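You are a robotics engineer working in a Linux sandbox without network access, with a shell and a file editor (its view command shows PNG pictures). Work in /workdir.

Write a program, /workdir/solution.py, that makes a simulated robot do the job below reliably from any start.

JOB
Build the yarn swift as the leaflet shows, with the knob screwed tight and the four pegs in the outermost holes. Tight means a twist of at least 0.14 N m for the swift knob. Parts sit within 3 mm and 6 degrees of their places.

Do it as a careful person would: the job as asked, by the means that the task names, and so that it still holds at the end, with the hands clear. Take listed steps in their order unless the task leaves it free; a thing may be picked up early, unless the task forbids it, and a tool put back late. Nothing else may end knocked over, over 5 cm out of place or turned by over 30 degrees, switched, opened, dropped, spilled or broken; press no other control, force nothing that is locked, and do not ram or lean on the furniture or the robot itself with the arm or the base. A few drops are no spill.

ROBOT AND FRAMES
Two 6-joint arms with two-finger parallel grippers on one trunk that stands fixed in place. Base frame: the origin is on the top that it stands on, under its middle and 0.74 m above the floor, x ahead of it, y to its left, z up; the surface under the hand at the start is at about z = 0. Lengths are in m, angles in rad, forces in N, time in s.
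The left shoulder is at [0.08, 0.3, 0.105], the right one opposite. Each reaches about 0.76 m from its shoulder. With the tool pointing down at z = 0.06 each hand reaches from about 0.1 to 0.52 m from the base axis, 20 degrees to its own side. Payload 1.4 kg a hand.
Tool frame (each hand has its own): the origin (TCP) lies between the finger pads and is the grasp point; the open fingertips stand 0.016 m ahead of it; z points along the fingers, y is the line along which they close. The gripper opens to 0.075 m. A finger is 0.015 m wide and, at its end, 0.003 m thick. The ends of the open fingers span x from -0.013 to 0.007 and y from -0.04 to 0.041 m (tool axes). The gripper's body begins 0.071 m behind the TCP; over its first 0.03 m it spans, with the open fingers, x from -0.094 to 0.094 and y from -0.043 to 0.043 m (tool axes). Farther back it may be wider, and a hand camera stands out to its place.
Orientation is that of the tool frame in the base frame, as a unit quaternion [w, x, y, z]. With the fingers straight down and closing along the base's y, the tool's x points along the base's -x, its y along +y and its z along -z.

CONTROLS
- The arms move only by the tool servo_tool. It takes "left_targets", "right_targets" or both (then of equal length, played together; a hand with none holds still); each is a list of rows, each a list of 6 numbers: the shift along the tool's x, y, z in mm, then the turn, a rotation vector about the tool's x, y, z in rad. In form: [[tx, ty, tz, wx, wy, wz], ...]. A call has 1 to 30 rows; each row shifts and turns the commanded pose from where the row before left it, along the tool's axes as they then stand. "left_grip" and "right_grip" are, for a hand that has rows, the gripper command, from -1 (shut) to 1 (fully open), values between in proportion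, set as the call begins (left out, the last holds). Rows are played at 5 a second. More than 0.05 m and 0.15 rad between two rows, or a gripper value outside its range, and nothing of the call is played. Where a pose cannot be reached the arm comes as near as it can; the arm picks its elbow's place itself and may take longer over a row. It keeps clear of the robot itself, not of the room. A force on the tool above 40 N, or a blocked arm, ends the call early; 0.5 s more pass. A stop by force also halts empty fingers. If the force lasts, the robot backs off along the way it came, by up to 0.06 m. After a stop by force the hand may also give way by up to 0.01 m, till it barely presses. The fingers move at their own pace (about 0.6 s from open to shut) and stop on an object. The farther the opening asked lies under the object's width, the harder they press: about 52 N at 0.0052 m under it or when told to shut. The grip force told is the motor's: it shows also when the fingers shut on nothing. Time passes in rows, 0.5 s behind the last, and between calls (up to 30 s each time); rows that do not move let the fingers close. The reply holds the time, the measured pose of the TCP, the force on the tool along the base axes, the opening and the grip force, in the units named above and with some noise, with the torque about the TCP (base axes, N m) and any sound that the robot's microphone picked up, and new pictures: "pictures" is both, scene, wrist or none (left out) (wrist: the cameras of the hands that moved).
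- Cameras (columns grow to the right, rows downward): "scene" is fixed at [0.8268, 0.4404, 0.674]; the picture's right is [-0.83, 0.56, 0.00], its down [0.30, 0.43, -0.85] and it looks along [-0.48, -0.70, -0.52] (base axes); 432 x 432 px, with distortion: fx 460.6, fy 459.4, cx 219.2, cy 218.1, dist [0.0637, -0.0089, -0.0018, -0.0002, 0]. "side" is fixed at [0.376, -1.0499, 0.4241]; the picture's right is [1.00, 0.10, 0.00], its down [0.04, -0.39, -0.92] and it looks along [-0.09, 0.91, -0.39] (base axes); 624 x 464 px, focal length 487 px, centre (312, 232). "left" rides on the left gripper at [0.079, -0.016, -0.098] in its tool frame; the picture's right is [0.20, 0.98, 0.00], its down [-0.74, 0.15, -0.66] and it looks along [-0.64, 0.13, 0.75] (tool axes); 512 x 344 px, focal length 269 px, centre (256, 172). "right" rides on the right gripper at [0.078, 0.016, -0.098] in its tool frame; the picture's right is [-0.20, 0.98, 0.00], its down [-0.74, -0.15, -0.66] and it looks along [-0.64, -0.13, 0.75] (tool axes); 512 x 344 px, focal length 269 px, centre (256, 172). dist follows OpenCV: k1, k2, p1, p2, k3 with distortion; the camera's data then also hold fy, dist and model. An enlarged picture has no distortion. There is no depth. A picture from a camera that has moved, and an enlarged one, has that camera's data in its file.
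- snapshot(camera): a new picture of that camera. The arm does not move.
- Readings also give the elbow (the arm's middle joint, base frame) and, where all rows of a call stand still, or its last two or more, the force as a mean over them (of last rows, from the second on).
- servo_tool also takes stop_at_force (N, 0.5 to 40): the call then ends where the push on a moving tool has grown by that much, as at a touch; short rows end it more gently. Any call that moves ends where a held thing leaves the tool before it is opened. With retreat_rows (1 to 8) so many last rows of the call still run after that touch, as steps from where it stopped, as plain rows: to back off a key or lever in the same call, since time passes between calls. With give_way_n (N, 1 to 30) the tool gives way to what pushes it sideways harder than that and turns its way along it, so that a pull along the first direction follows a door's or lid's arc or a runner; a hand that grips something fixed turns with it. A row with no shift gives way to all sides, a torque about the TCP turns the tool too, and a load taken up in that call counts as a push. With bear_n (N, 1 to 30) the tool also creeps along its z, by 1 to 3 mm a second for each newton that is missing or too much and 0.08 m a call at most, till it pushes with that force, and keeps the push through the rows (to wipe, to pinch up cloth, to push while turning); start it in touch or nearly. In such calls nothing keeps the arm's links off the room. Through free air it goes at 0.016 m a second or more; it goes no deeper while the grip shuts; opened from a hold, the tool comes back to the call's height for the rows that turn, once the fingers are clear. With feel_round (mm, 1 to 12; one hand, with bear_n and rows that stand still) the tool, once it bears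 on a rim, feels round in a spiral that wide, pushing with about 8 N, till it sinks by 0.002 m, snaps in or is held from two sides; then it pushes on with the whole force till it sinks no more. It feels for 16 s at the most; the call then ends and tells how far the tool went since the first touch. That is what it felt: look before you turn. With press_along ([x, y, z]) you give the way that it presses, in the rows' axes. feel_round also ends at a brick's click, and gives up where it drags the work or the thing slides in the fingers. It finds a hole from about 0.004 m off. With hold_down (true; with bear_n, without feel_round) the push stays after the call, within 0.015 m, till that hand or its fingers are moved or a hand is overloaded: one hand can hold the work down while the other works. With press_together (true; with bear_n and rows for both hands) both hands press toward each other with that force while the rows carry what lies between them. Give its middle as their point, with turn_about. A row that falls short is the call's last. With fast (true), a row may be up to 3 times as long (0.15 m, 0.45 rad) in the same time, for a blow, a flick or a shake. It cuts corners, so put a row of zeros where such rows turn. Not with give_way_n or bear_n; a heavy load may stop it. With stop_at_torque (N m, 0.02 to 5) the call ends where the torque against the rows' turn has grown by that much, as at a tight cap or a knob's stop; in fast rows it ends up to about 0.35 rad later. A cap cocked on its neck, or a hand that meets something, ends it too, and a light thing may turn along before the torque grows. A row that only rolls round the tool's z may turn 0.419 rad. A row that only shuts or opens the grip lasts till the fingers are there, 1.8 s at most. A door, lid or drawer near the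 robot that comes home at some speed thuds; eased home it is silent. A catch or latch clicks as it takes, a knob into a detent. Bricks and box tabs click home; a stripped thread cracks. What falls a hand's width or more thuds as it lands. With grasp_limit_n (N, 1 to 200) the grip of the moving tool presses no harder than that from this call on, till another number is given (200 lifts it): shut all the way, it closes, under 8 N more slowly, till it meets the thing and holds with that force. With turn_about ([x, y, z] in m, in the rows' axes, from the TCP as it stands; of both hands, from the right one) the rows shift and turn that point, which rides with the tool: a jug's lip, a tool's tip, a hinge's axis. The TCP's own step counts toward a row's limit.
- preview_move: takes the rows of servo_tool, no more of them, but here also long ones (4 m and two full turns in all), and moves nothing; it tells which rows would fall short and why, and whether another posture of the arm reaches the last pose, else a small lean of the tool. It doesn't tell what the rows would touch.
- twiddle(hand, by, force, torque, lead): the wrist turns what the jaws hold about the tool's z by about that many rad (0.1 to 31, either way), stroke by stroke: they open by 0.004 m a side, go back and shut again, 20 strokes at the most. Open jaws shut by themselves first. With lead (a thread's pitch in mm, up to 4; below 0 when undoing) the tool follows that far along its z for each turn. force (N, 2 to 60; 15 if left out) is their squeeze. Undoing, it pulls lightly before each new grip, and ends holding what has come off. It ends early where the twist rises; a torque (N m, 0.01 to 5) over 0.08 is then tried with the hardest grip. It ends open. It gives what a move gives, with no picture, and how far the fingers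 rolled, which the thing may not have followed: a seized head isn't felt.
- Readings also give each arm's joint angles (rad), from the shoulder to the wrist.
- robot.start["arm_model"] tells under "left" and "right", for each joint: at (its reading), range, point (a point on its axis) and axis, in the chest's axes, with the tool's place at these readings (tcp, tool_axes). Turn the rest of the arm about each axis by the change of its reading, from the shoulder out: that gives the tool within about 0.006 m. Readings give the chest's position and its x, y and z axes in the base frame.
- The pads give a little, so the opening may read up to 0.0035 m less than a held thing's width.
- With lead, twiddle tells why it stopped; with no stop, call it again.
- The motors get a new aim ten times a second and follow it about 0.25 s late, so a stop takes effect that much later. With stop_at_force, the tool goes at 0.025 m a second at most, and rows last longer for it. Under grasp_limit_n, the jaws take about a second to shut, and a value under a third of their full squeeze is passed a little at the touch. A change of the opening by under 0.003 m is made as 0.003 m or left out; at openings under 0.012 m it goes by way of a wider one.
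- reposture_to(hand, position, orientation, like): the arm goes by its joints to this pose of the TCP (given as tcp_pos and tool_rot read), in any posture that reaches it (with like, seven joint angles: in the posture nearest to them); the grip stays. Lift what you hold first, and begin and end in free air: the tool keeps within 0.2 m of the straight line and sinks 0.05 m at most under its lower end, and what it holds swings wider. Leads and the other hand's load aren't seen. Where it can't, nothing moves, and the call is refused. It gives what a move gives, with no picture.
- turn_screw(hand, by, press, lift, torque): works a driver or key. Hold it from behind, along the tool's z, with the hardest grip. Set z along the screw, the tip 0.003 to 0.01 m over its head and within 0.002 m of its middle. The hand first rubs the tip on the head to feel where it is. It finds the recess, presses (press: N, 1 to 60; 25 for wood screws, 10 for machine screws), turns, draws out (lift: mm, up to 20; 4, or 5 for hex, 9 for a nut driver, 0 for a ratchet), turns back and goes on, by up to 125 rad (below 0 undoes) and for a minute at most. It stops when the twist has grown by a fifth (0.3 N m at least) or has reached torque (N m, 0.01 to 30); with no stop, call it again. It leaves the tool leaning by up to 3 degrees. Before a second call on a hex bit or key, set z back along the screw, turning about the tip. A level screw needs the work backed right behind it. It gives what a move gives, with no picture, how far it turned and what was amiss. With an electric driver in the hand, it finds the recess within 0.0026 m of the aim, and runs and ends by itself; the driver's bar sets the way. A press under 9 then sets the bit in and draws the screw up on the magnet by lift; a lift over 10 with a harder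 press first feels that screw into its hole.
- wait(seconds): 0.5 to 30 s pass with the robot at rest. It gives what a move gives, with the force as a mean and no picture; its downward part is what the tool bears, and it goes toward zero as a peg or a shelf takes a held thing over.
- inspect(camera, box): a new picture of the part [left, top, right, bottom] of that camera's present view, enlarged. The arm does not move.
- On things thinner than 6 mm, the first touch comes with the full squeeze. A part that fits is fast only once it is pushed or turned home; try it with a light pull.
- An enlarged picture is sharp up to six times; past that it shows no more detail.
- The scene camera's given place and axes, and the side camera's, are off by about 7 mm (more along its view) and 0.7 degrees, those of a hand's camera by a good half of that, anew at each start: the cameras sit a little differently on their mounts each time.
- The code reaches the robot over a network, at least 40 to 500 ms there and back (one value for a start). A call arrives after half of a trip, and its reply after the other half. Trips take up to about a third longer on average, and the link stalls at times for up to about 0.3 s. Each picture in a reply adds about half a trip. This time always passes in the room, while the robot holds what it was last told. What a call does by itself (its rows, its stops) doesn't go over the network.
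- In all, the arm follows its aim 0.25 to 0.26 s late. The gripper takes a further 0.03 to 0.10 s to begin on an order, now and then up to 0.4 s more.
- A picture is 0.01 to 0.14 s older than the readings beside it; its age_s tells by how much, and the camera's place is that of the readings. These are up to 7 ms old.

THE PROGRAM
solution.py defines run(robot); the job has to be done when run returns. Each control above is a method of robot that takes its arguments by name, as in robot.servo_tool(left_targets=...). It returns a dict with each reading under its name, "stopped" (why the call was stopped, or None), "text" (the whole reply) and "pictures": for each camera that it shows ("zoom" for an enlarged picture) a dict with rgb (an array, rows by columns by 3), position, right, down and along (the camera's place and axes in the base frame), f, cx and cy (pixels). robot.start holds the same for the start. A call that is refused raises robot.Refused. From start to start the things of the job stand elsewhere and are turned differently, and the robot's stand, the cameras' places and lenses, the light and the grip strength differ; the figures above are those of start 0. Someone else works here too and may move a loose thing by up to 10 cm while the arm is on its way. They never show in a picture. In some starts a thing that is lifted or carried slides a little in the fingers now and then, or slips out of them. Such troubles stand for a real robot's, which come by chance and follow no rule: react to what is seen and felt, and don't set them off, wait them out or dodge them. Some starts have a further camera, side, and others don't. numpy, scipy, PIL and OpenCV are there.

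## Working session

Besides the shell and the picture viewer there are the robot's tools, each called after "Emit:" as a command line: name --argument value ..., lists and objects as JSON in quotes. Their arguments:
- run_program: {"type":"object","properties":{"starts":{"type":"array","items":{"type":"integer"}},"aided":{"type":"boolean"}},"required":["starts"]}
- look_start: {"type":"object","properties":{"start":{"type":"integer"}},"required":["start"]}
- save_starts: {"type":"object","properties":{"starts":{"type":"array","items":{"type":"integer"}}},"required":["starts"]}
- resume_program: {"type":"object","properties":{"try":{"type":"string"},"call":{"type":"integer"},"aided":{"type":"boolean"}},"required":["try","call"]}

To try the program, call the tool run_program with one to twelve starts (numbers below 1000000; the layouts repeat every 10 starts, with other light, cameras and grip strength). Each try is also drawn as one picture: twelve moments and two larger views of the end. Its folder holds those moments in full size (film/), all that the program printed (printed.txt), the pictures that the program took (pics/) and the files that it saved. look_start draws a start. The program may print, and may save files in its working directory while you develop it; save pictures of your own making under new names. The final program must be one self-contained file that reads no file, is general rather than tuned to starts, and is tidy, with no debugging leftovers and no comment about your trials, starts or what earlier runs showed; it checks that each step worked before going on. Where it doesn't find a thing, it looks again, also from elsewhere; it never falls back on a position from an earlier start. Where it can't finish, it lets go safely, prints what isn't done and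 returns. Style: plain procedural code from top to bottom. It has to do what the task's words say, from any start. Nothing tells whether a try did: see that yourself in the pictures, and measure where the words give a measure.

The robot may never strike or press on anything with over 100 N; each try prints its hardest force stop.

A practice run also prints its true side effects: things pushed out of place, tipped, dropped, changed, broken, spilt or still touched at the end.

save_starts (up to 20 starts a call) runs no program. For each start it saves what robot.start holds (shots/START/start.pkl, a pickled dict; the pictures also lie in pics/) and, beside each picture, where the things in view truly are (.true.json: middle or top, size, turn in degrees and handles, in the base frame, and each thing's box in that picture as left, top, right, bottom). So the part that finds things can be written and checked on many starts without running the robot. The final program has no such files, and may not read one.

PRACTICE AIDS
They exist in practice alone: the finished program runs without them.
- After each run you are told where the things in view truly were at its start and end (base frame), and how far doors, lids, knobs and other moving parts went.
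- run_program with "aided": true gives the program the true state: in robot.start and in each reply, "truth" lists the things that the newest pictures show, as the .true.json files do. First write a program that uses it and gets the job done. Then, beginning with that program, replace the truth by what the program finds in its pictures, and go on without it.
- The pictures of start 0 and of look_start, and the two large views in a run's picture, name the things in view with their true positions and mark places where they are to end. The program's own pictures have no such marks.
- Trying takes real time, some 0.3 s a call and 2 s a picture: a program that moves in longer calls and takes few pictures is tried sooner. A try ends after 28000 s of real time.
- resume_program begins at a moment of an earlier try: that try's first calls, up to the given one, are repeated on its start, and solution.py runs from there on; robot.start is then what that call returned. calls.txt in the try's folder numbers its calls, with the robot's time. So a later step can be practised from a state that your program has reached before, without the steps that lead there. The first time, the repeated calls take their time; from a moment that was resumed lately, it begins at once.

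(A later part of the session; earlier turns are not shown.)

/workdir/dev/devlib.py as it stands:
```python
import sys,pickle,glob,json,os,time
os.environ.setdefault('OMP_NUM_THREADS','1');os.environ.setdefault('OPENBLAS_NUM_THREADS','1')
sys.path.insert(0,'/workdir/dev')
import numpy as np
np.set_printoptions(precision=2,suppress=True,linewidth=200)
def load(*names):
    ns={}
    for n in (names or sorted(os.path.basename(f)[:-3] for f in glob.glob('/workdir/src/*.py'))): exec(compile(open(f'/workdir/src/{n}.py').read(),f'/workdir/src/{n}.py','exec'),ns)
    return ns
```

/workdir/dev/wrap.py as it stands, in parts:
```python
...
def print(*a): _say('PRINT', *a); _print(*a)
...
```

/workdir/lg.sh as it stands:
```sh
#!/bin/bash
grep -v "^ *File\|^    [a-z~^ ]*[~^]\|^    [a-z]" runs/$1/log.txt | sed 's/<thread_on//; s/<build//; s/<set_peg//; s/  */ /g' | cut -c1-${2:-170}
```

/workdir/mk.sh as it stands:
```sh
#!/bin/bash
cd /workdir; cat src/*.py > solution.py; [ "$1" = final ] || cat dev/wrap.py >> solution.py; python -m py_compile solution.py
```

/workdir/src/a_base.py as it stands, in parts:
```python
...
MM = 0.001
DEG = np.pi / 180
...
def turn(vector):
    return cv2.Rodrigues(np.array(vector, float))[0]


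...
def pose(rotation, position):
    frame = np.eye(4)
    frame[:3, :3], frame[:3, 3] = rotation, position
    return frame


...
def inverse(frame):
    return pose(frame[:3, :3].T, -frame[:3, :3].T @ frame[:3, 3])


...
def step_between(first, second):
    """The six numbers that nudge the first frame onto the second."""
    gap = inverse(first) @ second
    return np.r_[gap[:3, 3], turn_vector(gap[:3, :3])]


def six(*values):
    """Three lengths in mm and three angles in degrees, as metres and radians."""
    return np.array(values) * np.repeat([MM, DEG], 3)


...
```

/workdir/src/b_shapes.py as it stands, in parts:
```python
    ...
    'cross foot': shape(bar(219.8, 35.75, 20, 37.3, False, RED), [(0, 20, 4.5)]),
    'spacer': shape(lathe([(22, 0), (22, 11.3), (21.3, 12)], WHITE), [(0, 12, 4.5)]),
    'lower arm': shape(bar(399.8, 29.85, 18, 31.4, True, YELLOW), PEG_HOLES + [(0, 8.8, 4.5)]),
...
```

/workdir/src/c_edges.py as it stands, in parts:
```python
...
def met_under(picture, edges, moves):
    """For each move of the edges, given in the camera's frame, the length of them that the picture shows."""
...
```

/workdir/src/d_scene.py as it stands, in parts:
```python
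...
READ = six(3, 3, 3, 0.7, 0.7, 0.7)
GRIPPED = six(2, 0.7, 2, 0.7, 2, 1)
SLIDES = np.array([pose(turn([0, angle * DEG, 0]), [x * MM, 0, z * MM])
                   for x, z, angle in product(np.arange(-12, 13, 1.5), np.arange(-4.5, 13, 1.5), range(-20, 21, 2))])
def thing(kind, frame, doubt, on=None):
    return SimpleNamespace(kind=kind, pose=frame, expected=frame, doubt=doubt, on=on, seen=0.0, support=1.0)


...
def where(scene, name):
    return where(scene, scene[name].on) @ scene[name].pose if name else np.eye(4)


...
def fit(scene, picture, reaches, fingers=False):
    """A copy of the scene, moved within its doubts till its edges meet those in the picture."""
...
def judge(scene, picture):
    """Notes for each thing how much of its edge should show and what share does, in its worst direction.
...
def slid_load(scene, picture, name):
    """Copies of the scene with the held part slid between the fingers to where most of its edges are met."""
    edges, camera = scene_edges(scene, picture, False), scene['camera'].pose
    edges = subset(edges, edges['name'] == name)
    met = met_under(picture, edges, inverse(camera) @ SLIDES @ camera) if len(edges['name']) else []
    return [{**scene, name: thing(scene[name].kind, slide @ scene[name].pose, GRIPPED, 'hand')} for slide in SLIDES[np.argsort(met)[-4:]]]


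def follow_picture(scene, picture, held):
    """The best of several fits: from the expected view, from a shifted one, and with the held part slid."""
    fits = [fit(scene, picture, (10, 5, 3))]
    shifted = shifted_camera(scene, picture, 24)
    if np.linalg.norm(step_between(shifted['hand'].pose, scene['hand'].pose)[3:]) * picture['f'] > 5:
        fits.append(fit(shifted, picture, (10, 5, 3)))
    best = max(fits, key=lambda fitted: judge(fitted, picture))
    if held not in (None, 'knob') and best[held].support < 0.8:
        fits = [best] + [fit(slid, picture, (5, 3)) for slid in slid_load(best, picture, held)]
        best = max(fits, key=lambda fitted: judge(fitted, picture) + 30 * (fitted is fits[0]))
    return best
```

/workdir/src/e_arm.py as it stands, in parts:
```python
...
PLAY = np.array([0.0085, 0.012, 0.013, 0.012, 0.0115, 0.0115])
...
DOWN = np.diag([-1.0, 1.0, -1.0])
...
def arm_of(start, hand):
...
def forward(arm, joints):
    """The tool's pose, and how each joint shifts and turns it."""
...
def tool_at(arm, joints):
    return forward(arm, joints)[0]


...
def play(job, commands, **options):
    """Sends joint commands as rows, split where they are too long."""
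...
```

```bash
cd /workdir && python - <<'E'
import pickle, numpy as np, sys
sys.path.insert(0,'dev')
from devlib import load
globals().update(load())
np.set_printoptions(precision=1, suppress=True)
st,L,calls=pickle.load(open('runs/026_start0/log.pkl','rb'))
for i in list(range(33,42))+[50,64]:
    t=[x for x in L[i]['truth'] if x['name'] in('nylon spacer','swift foot')]
    print(i,[(x['centre'],x['tilt']) for x in t], step_between(pose(DOWN,[0,0,0]),L[i]['scene']['spacer'].pose)/six(1,1,1,1,1,1), round(L[i]['scene']['spacer'].support,2))
E
python dev/ov.py runs/026_start0 /tmp/o.png 2.6 170,60,370,210 34 35 36 37 38 50
```

```text
33 [([0.233, -0.32, 0.038], 0), ([0.233, -0.32, 0.077], 2)] [  0.9  -0.1 -19.6   0.1  -2.2  -0. ] 0.83
34 [([0.233, -0.32, 0.038], 0), ([0.233, -0.32, 0.071], 3)] [  0.8  -0.  -19.4   0.1  -2.3  -0. ] 0.85
35 [([0.233, -0.32, 0.038], 0), ([0.234, -0.32, 0.065], 2)] [  1.   -0.1 -19.6   0.1  -1.9  -0. ] 0.81
36 [([0.233, -0.32, 0.038], 0), ([0.233, -0.32, 0.059], 2)] [  2.3   0.2 -21.4   0.1 -19.   -0. ] 0.68
37 [([0.233, -0.323, 0.039], 0), ([0.233, -0.323, 0.057], 11)] [  2.5   0.4 -19.5  -0.1 -25.2  -0.1] 0.79
38 [([0.233, -0.323, 0.038], 0), ([0.233, -0.323, 0.057], 10)] [  2.3   0.5 -18.9  -0.  -25.9  -0.1] 0.85
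39 [([0.233, -0.323, 0.038], 0), ([0.233, -0.323, 0.056], 10)] [  2.3   0.5 -18.6  -0.  -26.1  -0.1] 0.85
40 [([0.232, -0.326, 0.039], 0), ([0.232, -0.326, 0.057], 10)] [  2.3   0.5 -18.6  -0.  -26.1  -0.1] 0.82
41 [([0.232, -0.326, 0.038], 0), ([0.232, -0.326, 0.056], 10)] [  2.3   0.5 -18.6  -0.1 -26.2  -0.1] 0.84
50 [([0.228, -0.337, 0.039], 0), ([0.228, -0.337, 0.054], 9)] [  2.1   0.4 -18.   -0.1 -26.6  -0.1] 0.87
64 [([0.226, -0.352, 0.039], 0), ([0.226, -0.352, 0.038], 8)] [  2.1   0.5 -17.8  -0.1 -26.4  -0.1] 0.93
```

View /tmp/o.png

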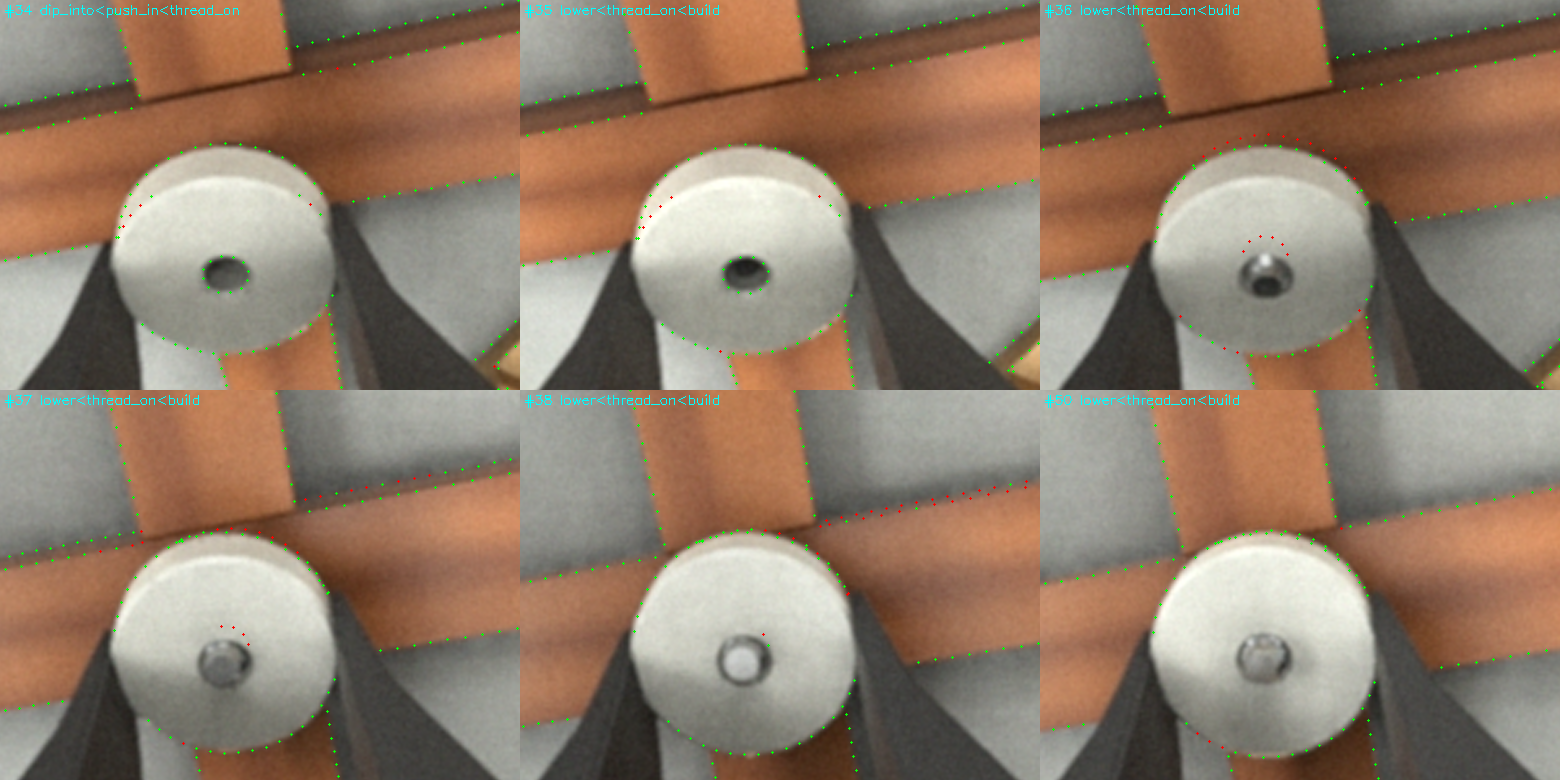

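```bash
cd /workdir && cat dev/t12.py dev/devlib.py; cat > dev/t13.py <<'E'
import pickle, numpy as np, sys
sys.path.insert(0,'dev')
from devlib import load
globals().update(load())
np.set_printoptions(precision=1, suppress=True)
st,L,calls=pickle.load(open('runs/026_start0/log.pkl','rb'))
i=36; pic=L[i]['picture']
sc={n:copy(v) for n,v in L[i-1]['scene'].items()}
arm=arm_of(st,'right')
sc['hand']=thing(None,tool_at(arm,L[i]['joints']+L[i-1]['bias']),READ)
f=fit(sc,pic,(10,5,3)); 
def rep(f): 
    j=judge(f,pic); s=f['spacer']; print(round(j), round(s.met), round(s.shown), round(s.support,2), step_between(sc['spacer'].pose,s.pose)/six(1,1,1,1,1,1), step_between(sc['hand'].pose,f['hand'].pose)/six(1,1,1,1,1,1))
rep(f)
for s in slid_load(f,pic,'spacer'): rep(fit(s,pic,(5,3)))
E
python dev/t13.py
```

```text
import sys, pickle, numpy as np, time, cv2
sys.path.insert(0,'/workdir/dev')
from devlib import load
G=load(); globals().update(G)
from ov import overlay
np.set_printoptions(precision=2, suppress=True, linewidth=220, sign=' ', floatmode='fixed')
st, LOG, calls = pickle.load(open(sys.argv[1]+'/log.pkl', 'rb'))
a,b=int(sys.argv[2]),int(sys.argv[3])
held=LOG[a]['held']; item=LOG[a]['scene'][held]; item.doubt=GRIPPED; first=item.pose
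ims=[]
for i in range(a+1,b+1):
    L=LOG[i]; sc={**L['scene'], held:item}
    t=time.time(); sc=follow_picture(sc,L['picture'],held); item=sc[held]
    d=item.pose@inverse(first)
    print(i, np.r_[d[:3,3]*1000, turn_vector(d[:3,:3])/DEG], 'sup %.2f share %.2f'%(item.support,item.met/item.shown), '%.2fs'%(time.time()-t))
    ims.append(overlay({**L,'scene':sc},2,(60,0,460,290)))
sel=[ims[int(k)-a-1] for k in sys.argv[4:]]
if sel: cv2.imwrite('/tmp/o.png',np.vstack([np.hstack(sel[k:k+2]) for k in range(0,len(sel),2)]))
import sys,pickle,glob,json,os,time
os.environ.setdefault('OMP_NUM_THREADS','1');os.environ.setdefault('OPENBLAS_NUM_THREADS','1')
sys.path.insert(0,'/workdir/dev')
import numpy as np
np.set_printoptions(precision=2,suppress=True,linewidth=200)
def load(*names):
    ns={}
    for n in (names or sorted(os.path.basename(f)[:-3] for f in glob.glob('/workdir/src/*.py'))): exec(compile(open(f'/workdir/src/{n}.py').read(),f'/workdir/src/{n}.py','exec'),ns)
    return ns
3087 298 371 0.75 [ 0.  -0.   0.1  0.   0.3  0. ] [-0.  -0.1 -0.2  0.  -0.1  0.1]
3058 366 536 0.61 [  1.3   0.3  -2.6  -0.  -15.8   0. ] [-0.  -0.1 -0.2  0.  -0.1  0.1]
3049 235 283 0.76 [-1.8  0.3  2.6  0.   4.5  0. ] [-0.  -0.1 -0.2  0.  -0.1  0.1]
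3066 272 340 0.76 [-0.6  0.   1.   0.   1.3  0. ] [-0.  -0.1 -0.2  0.  -0.1  0.1]
3125 405 544 0.68 [  1.2   0.3  -1.9  -0.  -17.1   0. ] [-0.  -0.1 -0.2  0.  -0.1  0.1]
```

```bash
cd /workdir && python - <<'E'
p='src/d_scene.py'; s=open(p).read()
old=s[s.index("    if held not in (None, 'knob')"):]
new='''    if held not in (None, 'knob') and best[held].support < 0.7:
        fits = [best] + [fit(slid, picture, (5, 3)) for slid in slid_load(best, picture, held)]
        for fitted in fits[1:]:
            judge(fitted, picture)
        best = max(fits, key=lambda fitted: fitted[held].met / (fitted[held].shown + 50) + 0.1 * (fitted is fits[0]))
    return best


'''
s=s.replace(old,new); open(p,'w').write(s)
E
cat > dev/t14.py <<'E'
"""held-part tracking under simulated slides"""
import pickle, numpy as np, sys
sys.path.insert(0,'dev')
from devlib import load
globals().update(load())
np.set_printoptions(precision=1, suppress=True, sign=' ', floatmode='fixed')
rng=np.random.default_rng(0)
for run in sys.argv[2:]:
    st,L,calls=pickle.load(open(f'runs/{run}/log.pkl','rb'))
    res={}
    for i,l in enumerate(L):
        h=l['held']
        if not h or i%int(sys.argv[1]) or (run=='026_start0' and i>35): continue
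        true=l['scene'][h].pose
        for amp in (0,1,2):
            a=rng.uniform(0,6.28); sl=pose(turn([0,rng.choice([-1,1])*amp*4*DEG,0]),[amp*2.5*MM*np.cos(a),0,amp*2.5*MM*np.sin(a)*(1 if np.sin(a)>0 else .5)])
            sc={**l['scene'],h:thing(l['scene'][h].kind,inverse(sl)@true,GRIPPED,'hand')}
            f=follow_picture(sc,l['picture'],h)
            e=step_between(true,f[h].pose)/six(1,1,1,1,1,1)
            res.setdefault((l['scene'][h].kind,amp),[]).append((np.linalg.norm(e[:2]),abs(e[2]),np.linalg.norm(e[3:])))
    for k,v in res.items(): v=np.array(v); print(run,k,len(v),'median',np.median(v,0),'max',v.max(0))
E
time python dev/t14.py 2 018_start0; python dev/t12.py runs/017_start0 2>/dev/null
```

```text
018_start0 ('foot', 0) 1 median [ 0.0  0.0  0.0] max [ 0.0  0.0  0.0]
018_start0 ('foot', 1) 1 median [ 0.1  0.1  0.2] max [ 0.1  0.1  0.2]
018_start0 ('foot', 2) 1 median [ 0.1  0.0  0.1] max [ 0.1  0.0  0.1]
018_start0 ('cross foot', 0) 8 median [ 0.0  0.1  0.1] max [ 0.4  0.6  0.3]
018_start0 ('cross foot', 1) 8 median [ 0.4  0.4  0.3] max [ 0.7  1.3  0.6]
018_start0 ('cross foot', 2) 8 median [ 0.2  0.2  0.2] max [ 0.9  0.5  0.5]
018_start0 ('spacer', 0) 9 median [ 0.1  0.1  0.1] max [ 0.2  0.2  0.2]
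018_start0 ('spacer', 1) 9 median [ 0.9  1.0  2.6] max [ 1.3  1.5  3.3]
018_start0 ('spacer', 2) 9 median [ 0.9  1.6  9.8] max [  3.4   3.8  21.5]
018_start0 ('lower arm', 0) 5 median [ 0.1  0.1  0.1] max [ 0.1  0.2  0.1]
018_start0 ('lower arm', 1) 5 median [ 0.5  1.5  1.0] max [ 1.3  2.1  3.1]
018_start0 ('lower arm', 2) 5 median [ 0.3  0.5  0.2] max [ 1.3  0.8  5.7]
018_start0 ('upper arm', 0) 5 median [ 0.2  0.2  0.0] max [ 0.2  0.3  0.1]
018_start0 ('upper arm', 1) 5 median [ 0.4  0.5  0.2] max [ 0.8  1.3  0.6]
018_start0 ('upper arm', 2) 5 median [ 0.5  0.6  0.2] max [ 1.0  1.4  0.4]
018_start0 ('knob', 0) 1 median [ 0.2  0.2  0.3] max [ 0.2  0.2  0.3]
018_start0 ('knob', 1) 1 median [ 1.1  0.6  3.3] max [ 1.1  0.6  3.3]
018_start0 ('knob', 2) 1 median [ 0.3  3.4  8.4] max [ 0.3  3.4  8.4]
real	0m25.559s
user	0m40.253s
sys	0m0.447s
```

```bash
cd /workdir && sed -i "s/lathe(\[(22, 0), (22, 11.3), (21.3, 12)\], WHITE)/lathe([(21.9, 0), (21.9, 11.8)], WHITE)/" src/b_shapes.py && sed -i "s/if not h or i%int/if not h or h not in os.environ.get('ONLY',h) or i%int/; s/^import pickle,/import os, pickle,/" dev/t14.py && ONLY=spacer python dev/t14.py 1 018_start0 026_start0; python dev/t13.py
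```

```text
018_start0 ('spacer', 0) 17 median [ 0.1  0.3  0.1] max [ 0.2  0.4  0.2]
018_start0 ('spacer', 1) 17 median [ 0.8  0.8  2.2] max [ 1.7  2.0  3.4]
018_start0 ('spacer', 2) 17 median [ 0.6  0.7  0.5] max [  3.1   1.7  23.0]
026_start0 ('spacer', 0) 9 median [ 0.2  0.5  0.6] max [ 0.3  0.5  0.8]
026_start0 ('spacer', 1) 9 median [ 1.0  0.8  2.7] max [ 1.9  2.0  3.3]
026_start0 ('spacer', 2) 9 median [ 0.5  0.7  1.3] max [  2.6   2.4  16.6]
3084 258 295 0.83 [-0.1 -0.  -0.1 -0.   0.3 -0. ] [-0.  -0.1 -0.2  0.  -0.1  0.1]
2873 171 326 0.43 [  1.5   0.1  -3.2  -0.  -16.2   0. ] [-0.  -0.1 -0.2  0.  -0.1  0.1]
2954 209 324 0.56 [  1.3   0.2  -2.1  -0.  -17.6   0. ] [-0.  -0.1 -0.2  0.  -0.1  0.1]
2855 154 312 0.39 [  1.8   0.2  -1.6  -0.  -19.9   0. ] [-0.  -0.1 -0.2  0.  -0.1  0.1]
2908 186 321 0.52 [  2.    0.   -3.4  -0.  -17.8   0. ] [-0.  -0.1 -0.2  0.  -0.1  0.1]
```

```bash
cd /workdir && python - <<'E'
p='src/d_scene.py'; s=open(p).read()
s=s.replace("""    met = met_under(picture, edges, inverse(camera) @ SLIDES @ camera) if len(edges['name']) else []
    return [{**scene, name: thing(scene[name].kind, slide @ scene[name].pose, GRIPPED, 'hand')} for slide in SLIDES[np.argsort(met)[-4:]]]
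""","""    slides = SLIDES[SLIDES[:, 0, 0] == 1] if name in ('spacer', 'knob') else SLIDES
    met = met_under(picture, edges, inverse(camera) @ slides @ camera) if len(edges['name']) else []
    return [{**scene, name: thing(scene[name].kind, slide @ scene[name].pose, GRIPPED, 'hand')} for slide in slides[np.argsort(met)[-4:]]]
""")
s=s.replace("if held not in (None, 'knob') and best[held].support < 0.7:","if held and best[held].support < (0.3 if held == 'knob' else 0.7):")
open(p,'w').write(s)
E
ONLY=spacer python dev/t14.py 1 018_start0; ./mk.sh
```

```text
018_start0 ('spacer', 0) 17 median [ 0.1  0.3  0.1] max [ 0.2  0.4  0.2]
018_start0 ('spacer', 1) 17 median [ 0.9  1.1  2.3] max [ 2.0  2.0  3.4]
018_start0 ('spacer', 2) 17 median [ 2.5  2.7  7.7] max [ 5.6  5.1  9.9]
```

Emit:
run_program --starts '[0,2]' --aided true

```text
start 0: the program ran to its end; ended at 363 s after 224 calls; force stops 0; side effects: sw knob is still touched; picture: runs/027_start0/film.png
truly, at the start (base frame, m): swift foot middle [0.233, -0.35, 0.038], turned 90.0 degrees; cross foot middle [0.258, -0.59, 0.018], turned -180.0 degrees; nylon spacer middle [0.178, -0.515, 0.014], turned -90.0 degrees; swift arm middle [0.363, -0.335, 0.017], turned 90.0 degrees; swift arm middle [0.426, -0.335, 0.017], turned 90.0 degrees; yarn peg middle [0.388, -0.075, 0.056], turned -90.0 degrees; yarn peg middle [0.333, -0.075, 0.056], turned -90.0 degrees; yarn peg middle [0.278, -0.075, 0.056], turned -90.0 degrees; yarn peg middle [0.223, -0.075, 0.056], turned -90.0 degrees; swift knob middle [0.208, -0.175, 0.02], turned -90.0 degrees; swift parts board middle [0.288, -0.35, 0.013], turned 90.0 degrees
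truly, at the end (base frame, m): swift foot middle [0.231, -0.324, 0.04], turned 128.0 degrees; cross foot middle [0.231, -0.324, 0.019], turned -142.0 degrees; nylon spacer middle [0.231, -0.324, 0.035], turned -35.0 degrees; swift arm middle [0.231, -0.324, 0.05], turned 127.0 degrees; swift arm middle [0.231, -0.324, 0.05], turned 37.0 degrees; yarn peg middle [0.388, -0.075, 0.056], turned -90.0 degrees; yarn peg middle [0.333, -0.075, 0.056], turned -90.0 degrees; yarn peg middle [0.278, -0.075, 0.056], turned -90.0 degrees; yarn peg middle [0.223, -0.075, 0.056], turned -89.0 degrees; swift knob middle [0.23, -0.324, 0.079], turned 105.0 degrees; swift parts board middle [0.288, -0.35, 0.013], turned 90.0 degrees; yarn swift leaflet middle [-0.141, -0.308, 0.133], turned 95.0 degrees
the foot is not where it was
KeyError: 'still holding'

start 2: the program ran to its end; ended at 391 s after 248 calls; force stops 0; side effects: none; picture: runs/027_start2/film.png
truly, at the start (base frame, m): swift foot middle [0.233, -0.3, 0.038], turned 90.0 degrees; cross foot middle [0.258, -0.54, 0.018], turned -180.0 degrees; nylon spacer middle [0.178, -0.465, 0.014], turned -90.0 degrees; swift arm middle [0.363, -0.285, 0.017], turned 90.0 degrees; swift arm middle [0.426, -0.285, 0.017], turned 90.0 degrees; yarn peg middle [0.388, -0.025, 0.056], turned -90.0 degrees; yarn peg middle [0.333, -0.025, 0.056], turned -90.0 degrees; yarn peg middle [0.278, -0.025, 0.056], turned -90.0 degrees; yarn peg middle [0.223, -0.025, 0.056], turned -90.0 degrees; swift knob middle [0.208, -0.125, 0.02], turned -90.0 degrees; swift parts board middle [0.288, -0.3, 0.013], turned 90.0 degrees; crate sign middle [0.179, 0.09, -0.203], turned 90.0 degrees; cross wall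 middle [0.211, -0.07, -0.217], turned 90.0 degrees
truly, at the end (base frame, m): swift foot middle [0.23, -0.302, 0.038], turned 43.0 degrees; cross foot middle [0.229, -0.302, 0.018], turned 133.0 degrees; nylon spacer middle [0.23, -0.302, 0.034], turned -33.0 degrees; swift arm middle [0.23, -0.302, 0.049], turned 42.0 degrees; swift arm middle [0.229, -0.302, 0.049], turned 132.0 degrees; yarn peg middle [0.388, -0.025, 0.056], turned -90.0 degrees; yarn peg middle [0.333, -0.025, 0.056], turned -90.0 degrees; yarn peg middle [0.278, -0.025, 0.056], turned -90.0 degrees; yarn peg middle [0.223, -0.025, 0.056], turned -90.0 degrees; swift knob middle [0.23, -0.302, 0.078], turned 139.0 degrees; swift parts board middle [0.288, -0.3, 0.013], turned 90.0 degrees; red napkin middle [0.155, -0.724, 0.022], its own corners [[0.244, -0.809, 0.019], [0.245, -0.644, 0.004], [0.076, -0.643, 0.031], [0.08, -0.809, 0.039]], 42% lying open; yarn swift leaflet middle [-0.143, -0.288, 0.133], turned 98.0 degrees; napkin tray middle [0.073, -0.725, 0.02], turned 90.0 degrees; blue napkin middle [-0.01, -0.727, 0.021], its own corners [[0.064, -0.809, 0.004], [0.067, -0.645, 0.042], [-0.095, -0.641, 0.029], [-0.075, -0.809, 0.004]], 40% lying open; mast knob middle [0.168, -0.43, -0.244], turned -90.0 degrees
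the foot is not where it was
the spacer is not to be seen
KeyError: 'spacer'
```

```bash
cd /workdir && ./lg.sh 027_start0 190 | grep -B9 -A1 PRINT | head -12; ./lg.sh 027_start2 190 | tail -32 | cut -c1-170; python dev/ov.py runs/027_start0 /tmp/o1.png 1.5 -1;  python dev/ov.py runs/027_start2 /tmp/o2.png 1.5 -1; python -c "
import cv2,numpy as np
cv2.imwrite('/tmp/o.png',np.hstack([cv2.imread('/tmp/o1.png'),cv2.imread('/tmp/o2.png')]))"
```

```text
#81 c202 pick<start_knob [None] w51.6 F[-0. 0. 1.] g[ -0.56 -0.71 -19.29 0.23 -0.04 -0.3 ] {'cross foot': (35, 0.47)}
#82 c209 pick<start_knob [None] w30.7 F[-0. -0. -0.] g[-1.76 0.02 -0.49 0.08 -0.56 -0.68] 
#83 c211 pick<start_knob [knob] w30.7 F[ 1. -2. -3.] g[-0.45 0.24 -1.75 0.14 -1.36 -0.67] {'cross foot': (34, 0.46)}
#84 c213 carry_to<start_knob [knob] w30.7 F[2. 2. 1.] [-2.4 2.54 26.05 -0.59 -0.47 0.07] {'cross foot': (17, 0.35)}
#85 c215 start_knob [knob] w30.7 F[-0. -2. 2.] try0 {'foot': (12, 0.45), 'cross foot': (18, 0.36)}
#86 c217 dip_into<start_knob [knob] w30.7 F[ 3. -1. 2.] [-0.33 -0.43 14.55 -0.41 0.17 0.03] try0 {'foot': (12, 0.15), 'cross foot': (18, 0.35)}
#87 c219 dip_into<start_knob [knob] w30.7 F[-3. -2. 5.] [ 0.84 -0.52 8.32 1.7 0.34 0.23] try0 {'foot': (12, 0.14), 'cross foot': (19, 0.5)}
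#88 c222 start_knob [knob] w30.7 F[2. 1. 2.] try0 {'foot': (19, 0.52), 'cross foot': (19, 0.34)}
#89 c224 start_knob [knob] w30.7 F[ 4. -0. -2.] try0 {'lower arm': (117, 0.17), 'foot': (19, 0.05), 'cross foot': (14, 0.05)}
PRINT the foot is not where it was
Traceback (most recent call last):
<run_path>.Setback: the foot is not where it was
#79 c199 let_go [None] w43.8 F[ 0. -2. -2.] 
#80 c203 pick<start_knob [None] w51.8 F[ 0. -0. 2.] g[ 0.2 2.26 -32.23 0.15 0.33 -0.35] {'foot': (20, 0.6), 'rack': (88, 0.1)}
#81 c205 pick<start_knob [None] w51.8 F[0. 1. 1.] g[ -0.59 -0.39 -19.05 0.21 0.01 -0.12] {'rack': (93, 0.06)}
#82 c208 pick<start_knob [None] w30.4 F[0. 2. 4.] g[-0.15 0.21 1.68 -0.26 -0.1 0.19] {'rack': (98, 0.06)}
#83 c210 pick<start_knob [knob] w30.4 F[-1. 0. -2.] g[ 0.65 0.24 0.78 -0.24 -0.85 0.19] {'rack': (92, 0.06), 'peg 1': (14, 0.58)}
#84 c212 carry_to<start_knob [knob] w30.4 F[2. 2. 2.] [ 0.84 0.65 26.82 -0.22 -1.42 -0.18] 
#85 c214 start_knob [knob] w30.4 F[ 0. -1. 2.] try0 {'upper arm': (11, 0.49)}
#86 c216 dip_into<start_knob [knob] w30.4 F[ 0. -0. 2.] [-0.08 -0.52 11.72 0.52 0.1 0.3 ] try0 {'upper arm': (12, 0.42)}
#87 c218 dip_into<start_knob [knob] w30.4 F[-4. -1. 5.] [-1.26 -0.97 9.19 1.72 0.32 0.9 ] try0 
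#88 c221 start_knob [knob] w30.4 F[4. 1. 4.] try0 {'foot': (14, 0.49), 'cross foot': (25, 0.42)}
#89 c223 start_knob [knob] w30.4 F[ 3. -0. -2.] try0 {'lower arm': (69, 0.46), 'upper arm': (92, 0.02), 'foot': (14, 0.12), 'cross foot': (25, 0.03), 'knob': (97, 0.54)}
#90 c229 regrip_knob<screw_knob [None] w44.5 F[ 3. -1. 2.] {'upper arm': (95, 0.11), 'cross foot': (27, 0.1), 'knob': (195, 0.01)}
PRINT the foot is not where it was
SURVEY c 248
 weigh spacer as spacer: 0.23 -9 at [ 0.02 -0.02 20.07]
 weigh knob as knob: 0.55 154 at [ 0. -0.1 58.44]
 weigh rack as rack: 0.78 913 at [302.57 -25.06 8. ]
 weigh rack as rack: 0.68 524 at [343.07 -24.22 8. ]
 weigh rack as rack: 0.56 158 at [403.12 -25.06 8. ]
 weigh spacer as spacer: 0.00 -199 at [151.77 -39.38 8. ]
 weigh spacer as spacer: 0.10 -205 at [175.76 -31.43 8. ]
 weigh spacer as spacer: 0.00 -8 at [ 493.51 -662.19 8. ]
 weigh spacer as spacer: 0.16 -45 at [497.86 60.71 8. ]
PRINT the spacer is not to be seen
 weigh peg 1 as peg: 0.82 317 at [219.78 -24.12 10. ]
 weigh peg 2 as peg: 0.92 512 at [275.02 -24.52 10. ]
 weigh peg 3 as peg: 0.88 411 at [329.84 -24.79 10. ]
 weigh peg 4 as peg: 0.92 433 at [384.34 -25.07 10. ]
Traceback (most recent call last):
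KeyError: 'spacer'

PRINT KeyError: 'spacer'
```

View /tmp/o.png

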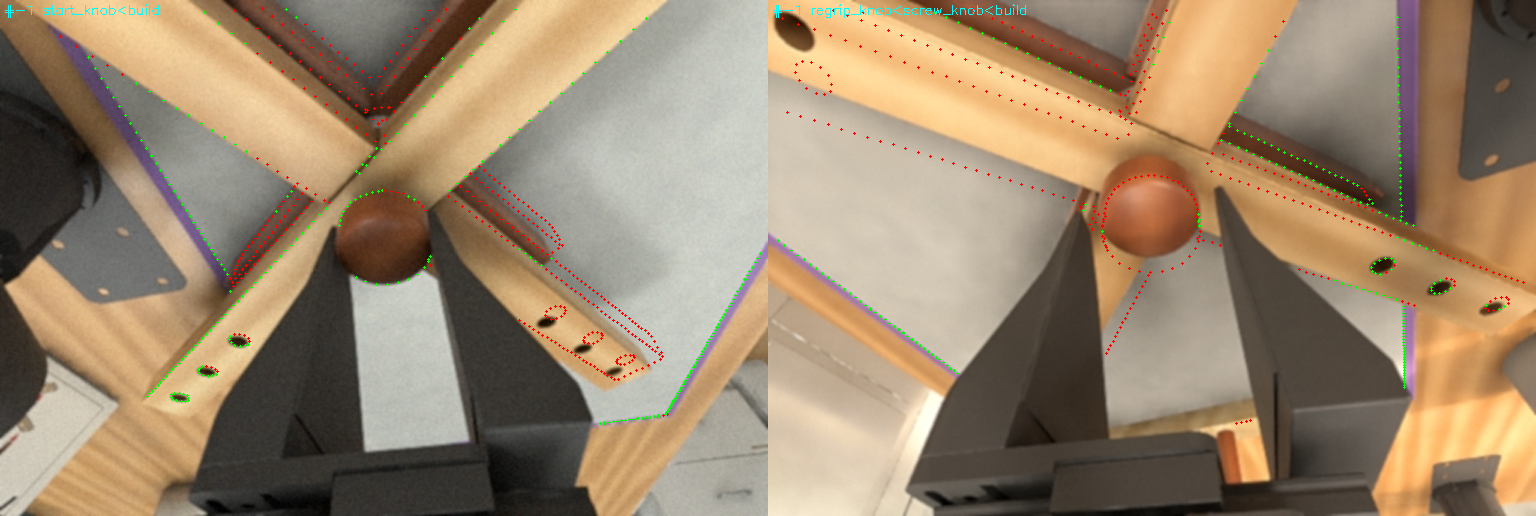

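```bash
cd /workdir && cat > dev/kf.py <<'E'
import pickle, numpy as np, sys, glob
sys.path.insert(0,'dev')
from devlib import load
globals().update(load())
from scipy.optimize import minimize
np.set_printoptions(precision=1, suppress=True, sign=' ', floatmode='fixed', linewidth=200)
runs=[]
for f in sorted(glob.glob('runs/*/moves.pkl')):
    M=pickle.load(open(f,'rb')); 
    if len(M)<30: continue
    arm=arm_of(pickle.load(open(f.replace('moves','log'),'rb'))[0],'right')
    for m in M:
        t=np.zeros(6)
        for st in np.diff(m['path'],axis=0): t=np.where(t*st>=0,t+st,st)
        m['trav']=t; m['y']=m['command']-m['joints']; m['span']=np.abs(np.diff(m['path'],axis=0)).sum(0); m['J']=forward(arm,m['joints']+m['bias'])[1]
    runs.append(M)
if __name__=='__main__':
  for m in runs[int(sys.argv[1])][int(sys.argv[2]):int(sys.argv[3])]:
    print(m['tag'][:16].ljust(16), int(m['free']), 'trav', m['trav']*1000 if np.abs(m['trav']).max()<.1 else np.sign(m['trav'])*99.0, 'moved', np.clip(m['joints']-m['j0'],-.099,.099)*1000, 'y', m['y']*1000)
E
python dev/kf.py 0 25 62
```

```text
go_straight<lowe 0 trav [  9.3 -35.3  24.0 -26.2   3.3  -0.5] moved [  7.3 -39.9  25.2 -29.8   1.5   0.0] y [ 11.8 -14.7  12.6  -9.3  14.9   2.2]
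go_straight<lowe 0 trav [  3.5  11.6  23.3 -26.8   2.2  -0.0] moved [  2.9  14.9  20.9 -26.5   1.7   0.0] y [ 10.5   5.9  16.2 -13.2  13.6   1.8]
go_straight<lowe 0 trav [ -3.5   0.1  28.7 -33.7  -4.3  -4.1] moved [  0.0   0.1  29.6 -37.5   0.0  -0.4] y [ -9.9   5.9  13.0  -9.0 -14.2 -13.2]
go_straight<lowe 0 trav [ -3.8  10.4  22.5 -29.9  -3.5  -2.6] moved [ -1.5   5.4  26.8 -35.3  -4.1  -2.7] y [-8.7 14.2  9.5 -7.5 -9.3 -9.3]
go_straight<lowe 0 trav [ -3.0  16.7  18.9 -29.4   0.7  -2.6] moved [ -0.9  11.9  26.0 -38.3   0.0  -0.9] y [ -8.6  14.0   6.8  -4.0   2.3 -11.2]
go_straight<lowe 0 trav [-4.6  2.4  3.9  0.1  0.7 -6.7] moved [-2.0  0.5  4.7 -0.9  0.6 -2.1] y [ -9.1  11.1  13.0   0.1  12.8 -14.1]
go_straight<lowe 0 trav [ -2.5  10.7  23.1 -32.2  -0.2  -6.6] moved [  0.0  14.4  22.0 -37.0   1.9  -4.1] y [ -9.0   5.4  14.9  -8.1   8.3 -11.9]
go_straight<lowe 0 trav [ -3.9   7.3  13.6 -18.7  -2.5  -2.3] moved [ -0.3   5.5   5.4 -10.2  -1.3  -0.2] y [-10.1  10.9  22.0 -21.4 -11.1 -11.5]
let_go<thread_on 1 trav [-99.0 -99.0 -99.0  99.0   0.0 -99.0] moved [  0.0 -40.0 -78.3  99.0   0.0  -0.1] y [ -6.5 -14.8 -10.1  12.9 -11.1  -9.3]
travel<pick<thre 1 trav [ 99.0  99.0  99.0 -99.0  99.0  99.0] moved [-99.0  99.0 -99.0 -15.2  14.5  99.0] y [ -6.5  15.7   9.1 -14.4   4.8  12.3]
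go_straight<cree 1 trav [ 13.3   4.5  32.9 -39.3   7.7  11.0] moved [ 13.6   2.5  34.8 -37.0   8.7  16.7] y [  9.5  15.8  10.3 -16.3  12.2   6.9]
go_straight<cree 1 trav [  2.6  19.8  30.3 -44.7   2.4  -0.9] moved [  1.0  13.8  33.2 -43.6   1.1  -0.7] y [ 11.3  19.9   8.1 -16.5  14.5  -7.3]
go_straight<pick 1 trav [  0.0 -31.5 -59.9  91.4  -0.0  -0.0] moved [  3.2 -34.9 -51.7  84.4   0.1   0.0] y [  4.9  -8.9 -24.7  18.8   9.1  -7.3]
travel<carry_to< 1 trav [ 99.0 -99.0  99.0  99.0 -99.0 -99.0] moved [ 99.0 -99.0  51.4  99.0 -10.9 -15.6] y [  3.2 -18.8  17.2   7.7  -2.3 -17.0]
go_straight<push 1 trav [-25.3  36.7  31.5 -36.3 -23.5 -23.9] moved [-19.9  44.9  29.0 -40.4 -20.0 -18.1] y [-15.2   6.4  14.1 -13.1 -13.4 -20.7]
adjust<dip_into< 1 trav [-7.3  0.0  0.0 11.0  0.0  0.0] moved [-8.5 -1.1  5.7 11.5 -3.2 -5.8] y [-11.9   7.5   8.4  13.1  -8.9 -14.8]
adjust<dip_into< 1 trav [  0.0  -4.6   0.0 -10.9   0.0   0.0] moved [  0.0 -13.0  -0.2 -13.7   0.0   0.0] y [-11.4  -9.4   8.6 -12.2  -8.9 -14.8]
adjust<dip_into< 1 trav [ 0.0  0.0  4.9  0.0  0.0  0.0] moved [ 0.0 -0.8  5.2 -2.8 -0.1 -0.6] y [-11.4  -9.8  12.8  -8.5  -8.8 -13.9]
adjust<dip_into< 1 trav [ 0.0  0.0  2.7  0.0  0.0  4.2] moved [ 0.0 -2.6  6.2 -1.2  0.0  2.5] y [-11.4  -7.2   9.7  -7.3  -8.8   6.5]
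dip<dip_into<pus 0 trav [  0.0  35.0   0.0   0.0   0.0   0.0] moved [-0.2 36.4  0.0 -0.2 -0.3  1.7] y [-11.2   8.3   9.3  -6.7  -8.5   4.7]
go_straight<lowe 0 trav [ -1.4 -18.0  39.5 -46.4  -2.3  -9.0] moved [ -1.2 -22.1  32.8 -43.0   0.0  -6.0] y [-13.2 -13.7  19.8 -16.7 -14.3 -21.3]
go_straight<lowe 0 trav [  3.5   3.3  27.5 -30.5   3.3   9.2] moved [  0.0  10.0  20.0 -24.1   0.4   2.5] y [  7.7   2.9  20.6 -19.7  14.6  11.4]
go_straight<lowe 0 trav [-99.0  99.0 -99.0  99.0 -99.0 -99.0] moved [-99.0  99.0 -99.0  99.0 -99.0 -99.0] y [-13.8  17.2 -18.8  14.0 -18.9 -21.3]
go_straight<lowe 0 trav [-99.0  99.0 -99.0  99.0 -99.0 -99.0] moved [-34.0  96.6 -48.1  53.0 -39.3 -55.6] y [-12.9  16.0 -13.6  11.3 -13.1 -16.9]
go_straight<lowe 0 trav [ -1.3  25.8  10.8 -21.6   0.3  -6.5] moved [ -7.0   3.3   4.0  -0.3  -8.8 -10.9] y [ -7.3  32.2  19.9 -34.5   3.8 -13.9]
go_straight<lowe 0 trav [  5.1  10.3 -12.5  15.2   8.0   1.4] moved [  2.3   8.2 -13.1   8.5   7.9   0.0] y [  7.1  11.7 -14.3  21.1  11.7   6.1]
go_straight<lowe 0 trav [  5.2  17.4  14.7 -26.2   3.0 -14.4] moved [  0.0   3.4   2.6  -3.5   1.9 -17.4] y [  9.5  23.7  25.3 -36.0  12.9 -15.4]
go_straight<lowe 0 trav [ 4.2  3.2 -8.0 10.5  5.8 -4.0] moved [ 0.0  0.0 -2.7  0.0  3.2 -4.8] y [  8.5  12.9 -20.0  24.9  14.3 -17.6]
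go_straight<lowe 0 trav [  5.3  14.3  16.1 -27.9   4.6  -9.0] moved [ 0.1  0.1  2.6 -1.2  1.1 -6.0] y [  9.5  23.8  26.6 -40.0  15.3 -21.4]
go_straight<lowe 0 trav [ 3.7  6.2 -9.3 12.2  5.1 -3.4] moved [ 0.0  1.0 -5.7  3.1  3.3 -6.1] y [  8.0  14.9 -18.4  23.5  13.5 -15.6]
go_straight<lowe 0 trav [  4.4  17.6  14.7 -25.9   3.7  -7.0] moved [ 0.3  5.0  0.3  0.0  3.6 -8.8] y [  8.5  22.3  27.5 -39.2  11.9 -16.5]
go_straight<lowe 0 trav [ 3.7  3.7 -7.6 10.6  4.5 -4.4] moved [ 0.1  0.0 -7.1  2.4  5.6 -7.8] y [  7.9  13.3 -15.3  22.6  10.7 -15.0]
go_straight<lowe 0 trav [  3.1  23.2  12.2 -22.5   1.6  -8.1] moved [  0.0   6.9   0.0   0.0   0.8 -13.0] y [  7.4  26.0  25.3 -35.9  12.6 -13.4]
go_straight<lowe 0 trav [ 2.1  7.7 -9.4 12.9  3.1 -2.3] moved [ 0.0  3.2 -6.4  4.2  3.1 -5.0] y [  6.3  14.1 -17.8  23.1  11.7 -15.7]
go_straight<lowe 0 trav [  1.6  17.9  15.4 -25.7   1.4  -5.3] moved [ 0.0  1.3  3.6 -2.0  1.4 -6.7] y [  5.9  26.2  24.9 -37.0  11.7 -17.0]
go_straight<lowe 0 trav [ 0.8  6.6 -8.6 12.0  2.2 -1.6] moved [ 0.0  0.0 -1.3  0.0  1.2 -6.1] y [  5.1  16.3 -22.1  26.4  12.7 -13.8]
go_straight<lowe 0 trav [  0.0  23.7  11.8 -22.6   0.4  -4.9] moved [ 0.0  2.4  4.4 -4.5  0.0 -5.7] y [  4.3  30.9  20.5 -31.5  12.1 -17.6]
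```

```bash
cd /workdir && cat > dev/kf2.py <<'E'
from kf import *
def events(M):
    for m,n in zip(M,M[1:]):
        if m['free'] and np.allclose(m['command'],n['c0']) : yield m, m['command']-n['j0'], n['call']-m['call']
def simulate(M, q, settled=True, errs=None):
    qs, qp, R, q0, rho = q
    x=np.c_[np.zeros(6),PLAY*0.85]; P=np.tile(np.diag([0.01**2,0.003**2]),(6,1,1)); out=[]
    last=None
    for m,n in zip(M,M[1:]):
        d=min(np.linalg.norm(m['span'][:4]),1.5)
        P=P+np.diag([qs**2*d+q0**2,qp**2*d])
        if not (m['free'] and np.allclose(m['command'],n['c0'])): continue
        y=m['command']-n['j0'] if settled else m['y']; ys=m['command']-n['j0']
        way=np.sign(m['trav'])*(np.abs(m['trav'])>rho)
        for j in range(6):
            if way[j]:
                H=np.array([1,way[j]]); 
                if abs(m['trav'][j])>0.004: out.append((j,ys[j]-H@x[j],m['tag'].split('<')[0]=='adjust', way[j]))
                K=P[j]@H/(H@P[j]@H+R**2); x[j]+=K*(y[j]-H@x[j]); P[j]-=np.outer(K,H@P[j])
    return np.array(out), x
def old(M):
    sag=np.zeros(6); play=PLAY.copy(); out=[]
    for m,n in zip(M,M[1:]):
        if not m['free']: continue
        way=np.sign(m['trav'])*(np.abs(m['trav'])>0.01); ys=m['command']-n['j0']
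        for j in range(6):
            if abs(m['trav'][j])>0.004 and np.allclose(m['command'],n['c0']): out.append((j,ys[j]-sag[j]-np.sign(m['trav'][j])*play[j],m['tag'].split('<')[0]=='adjust',np.sign(m['trav'][j])))
        slack=m['y']-sag
        s=slack-np.where(way,way*play,np.clip(slack,-1.2*play,1.2*play)); sag=sag+.5*s; play=np.clip(play+.1*way*s*(np.abs(m['trav'])<.15),.5*PLAY,2*PLAY)
    return np.array(out), None
def rep(name,f):
    o=np.vstack([f(M)[0] for M in runs]); a=o[o[:,2]==1]
    print(name.ljust(10),'all rms',np.array([np.sqrt(np.mean(o[o[:,0]==j,1]**2)) for j in range(6)])*1000,'adjust rms',np.array([np.sqrt(np.mean(a[a[:,0]==j,1]**2)) for j in range(6)])*1000,'adjust mean along way',np.array([np.mean((a[:,1]*a[:,3])[a[:,0]==j]) for j in range(6)])*1000, len(o), len(a))
if __name__=='__main__':
    rep('old',old)
    for settled in (False,True):
        def cost(v):
            o=np.vstack([simulate(M,np.r_[np.exp(v),0.004],settled)[0] for M in runs]); return np.mean(np.minimum(np.abs(o[:,1]),.01)**2*(1+2*o[:,2]))*1e6
        r=minimize(cost,np.log([.002,.001,.0005]).tolist()[:2]+[np.log(.002),np.log(.0005)],method='Nelder-Mead',options=dict(maxfev=80))
        q=np.r_[np.exp(r.x),0.004]; print(q/q[2]*2, [simulate(M,q,settled)[1][:,1]*1000 for M in runs]); rep('kf',lambda M:simulate(M,q,settled))
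E
cd dev; sed -i "s#'runs/\*#'/workdir/runs/*#" kf.py; python kf2.py
```

```text
old        all rms [ 3.5  6.6  5.7  6.9  5.7  3.7] adjust rms [ 3.1  6.1  7.6  5.0  9.4  3.9] adjust mean along way [ 1.0 -2.3  0.5 -1.5  1.7 -0.2] 621 82
[ 0.1  0.0  2.0  0.1  0.4] [array([  8.3,  12.0,  12.0,  11.7,   9.6,  10.5]), array([  9.5,  12.9,  13.1,  12.7,  11.0,  11.5]), array([  8.2,  12.9,  13.0,  12.0,  10.0,  11.6])]
kf         all rms [ 3.6  6.2  5.5  5.7  5.2  3.7] adjust rms [ 3.0  6.4  8.6  5.2  9.1  3.8] adjust mean along way [ 2.3  1.3  3.2  1.2  4.9  1.1] 621 82
[ 0.0  0.2  2.0  0.2  0.2] [array([  8.5,  12.7,  12.9,   9.5,   9.4,  10.8]), array([ 10.6,  12.9,  14.1,  10.4,  12.2,  10.7]), array([  8.9,  13.9,  12.7,   9.6,   9.3,  11.5])]
kf         all rms [ 3.4  6.1  5.5  5.6  5.2  3.6] adjust rms [ 2.5  6.1  8.4  6.3  8.8  3.5] adjust mean along way [ 1.8  0.2  2.8  3.1  3.7  0.8] 621 82
```

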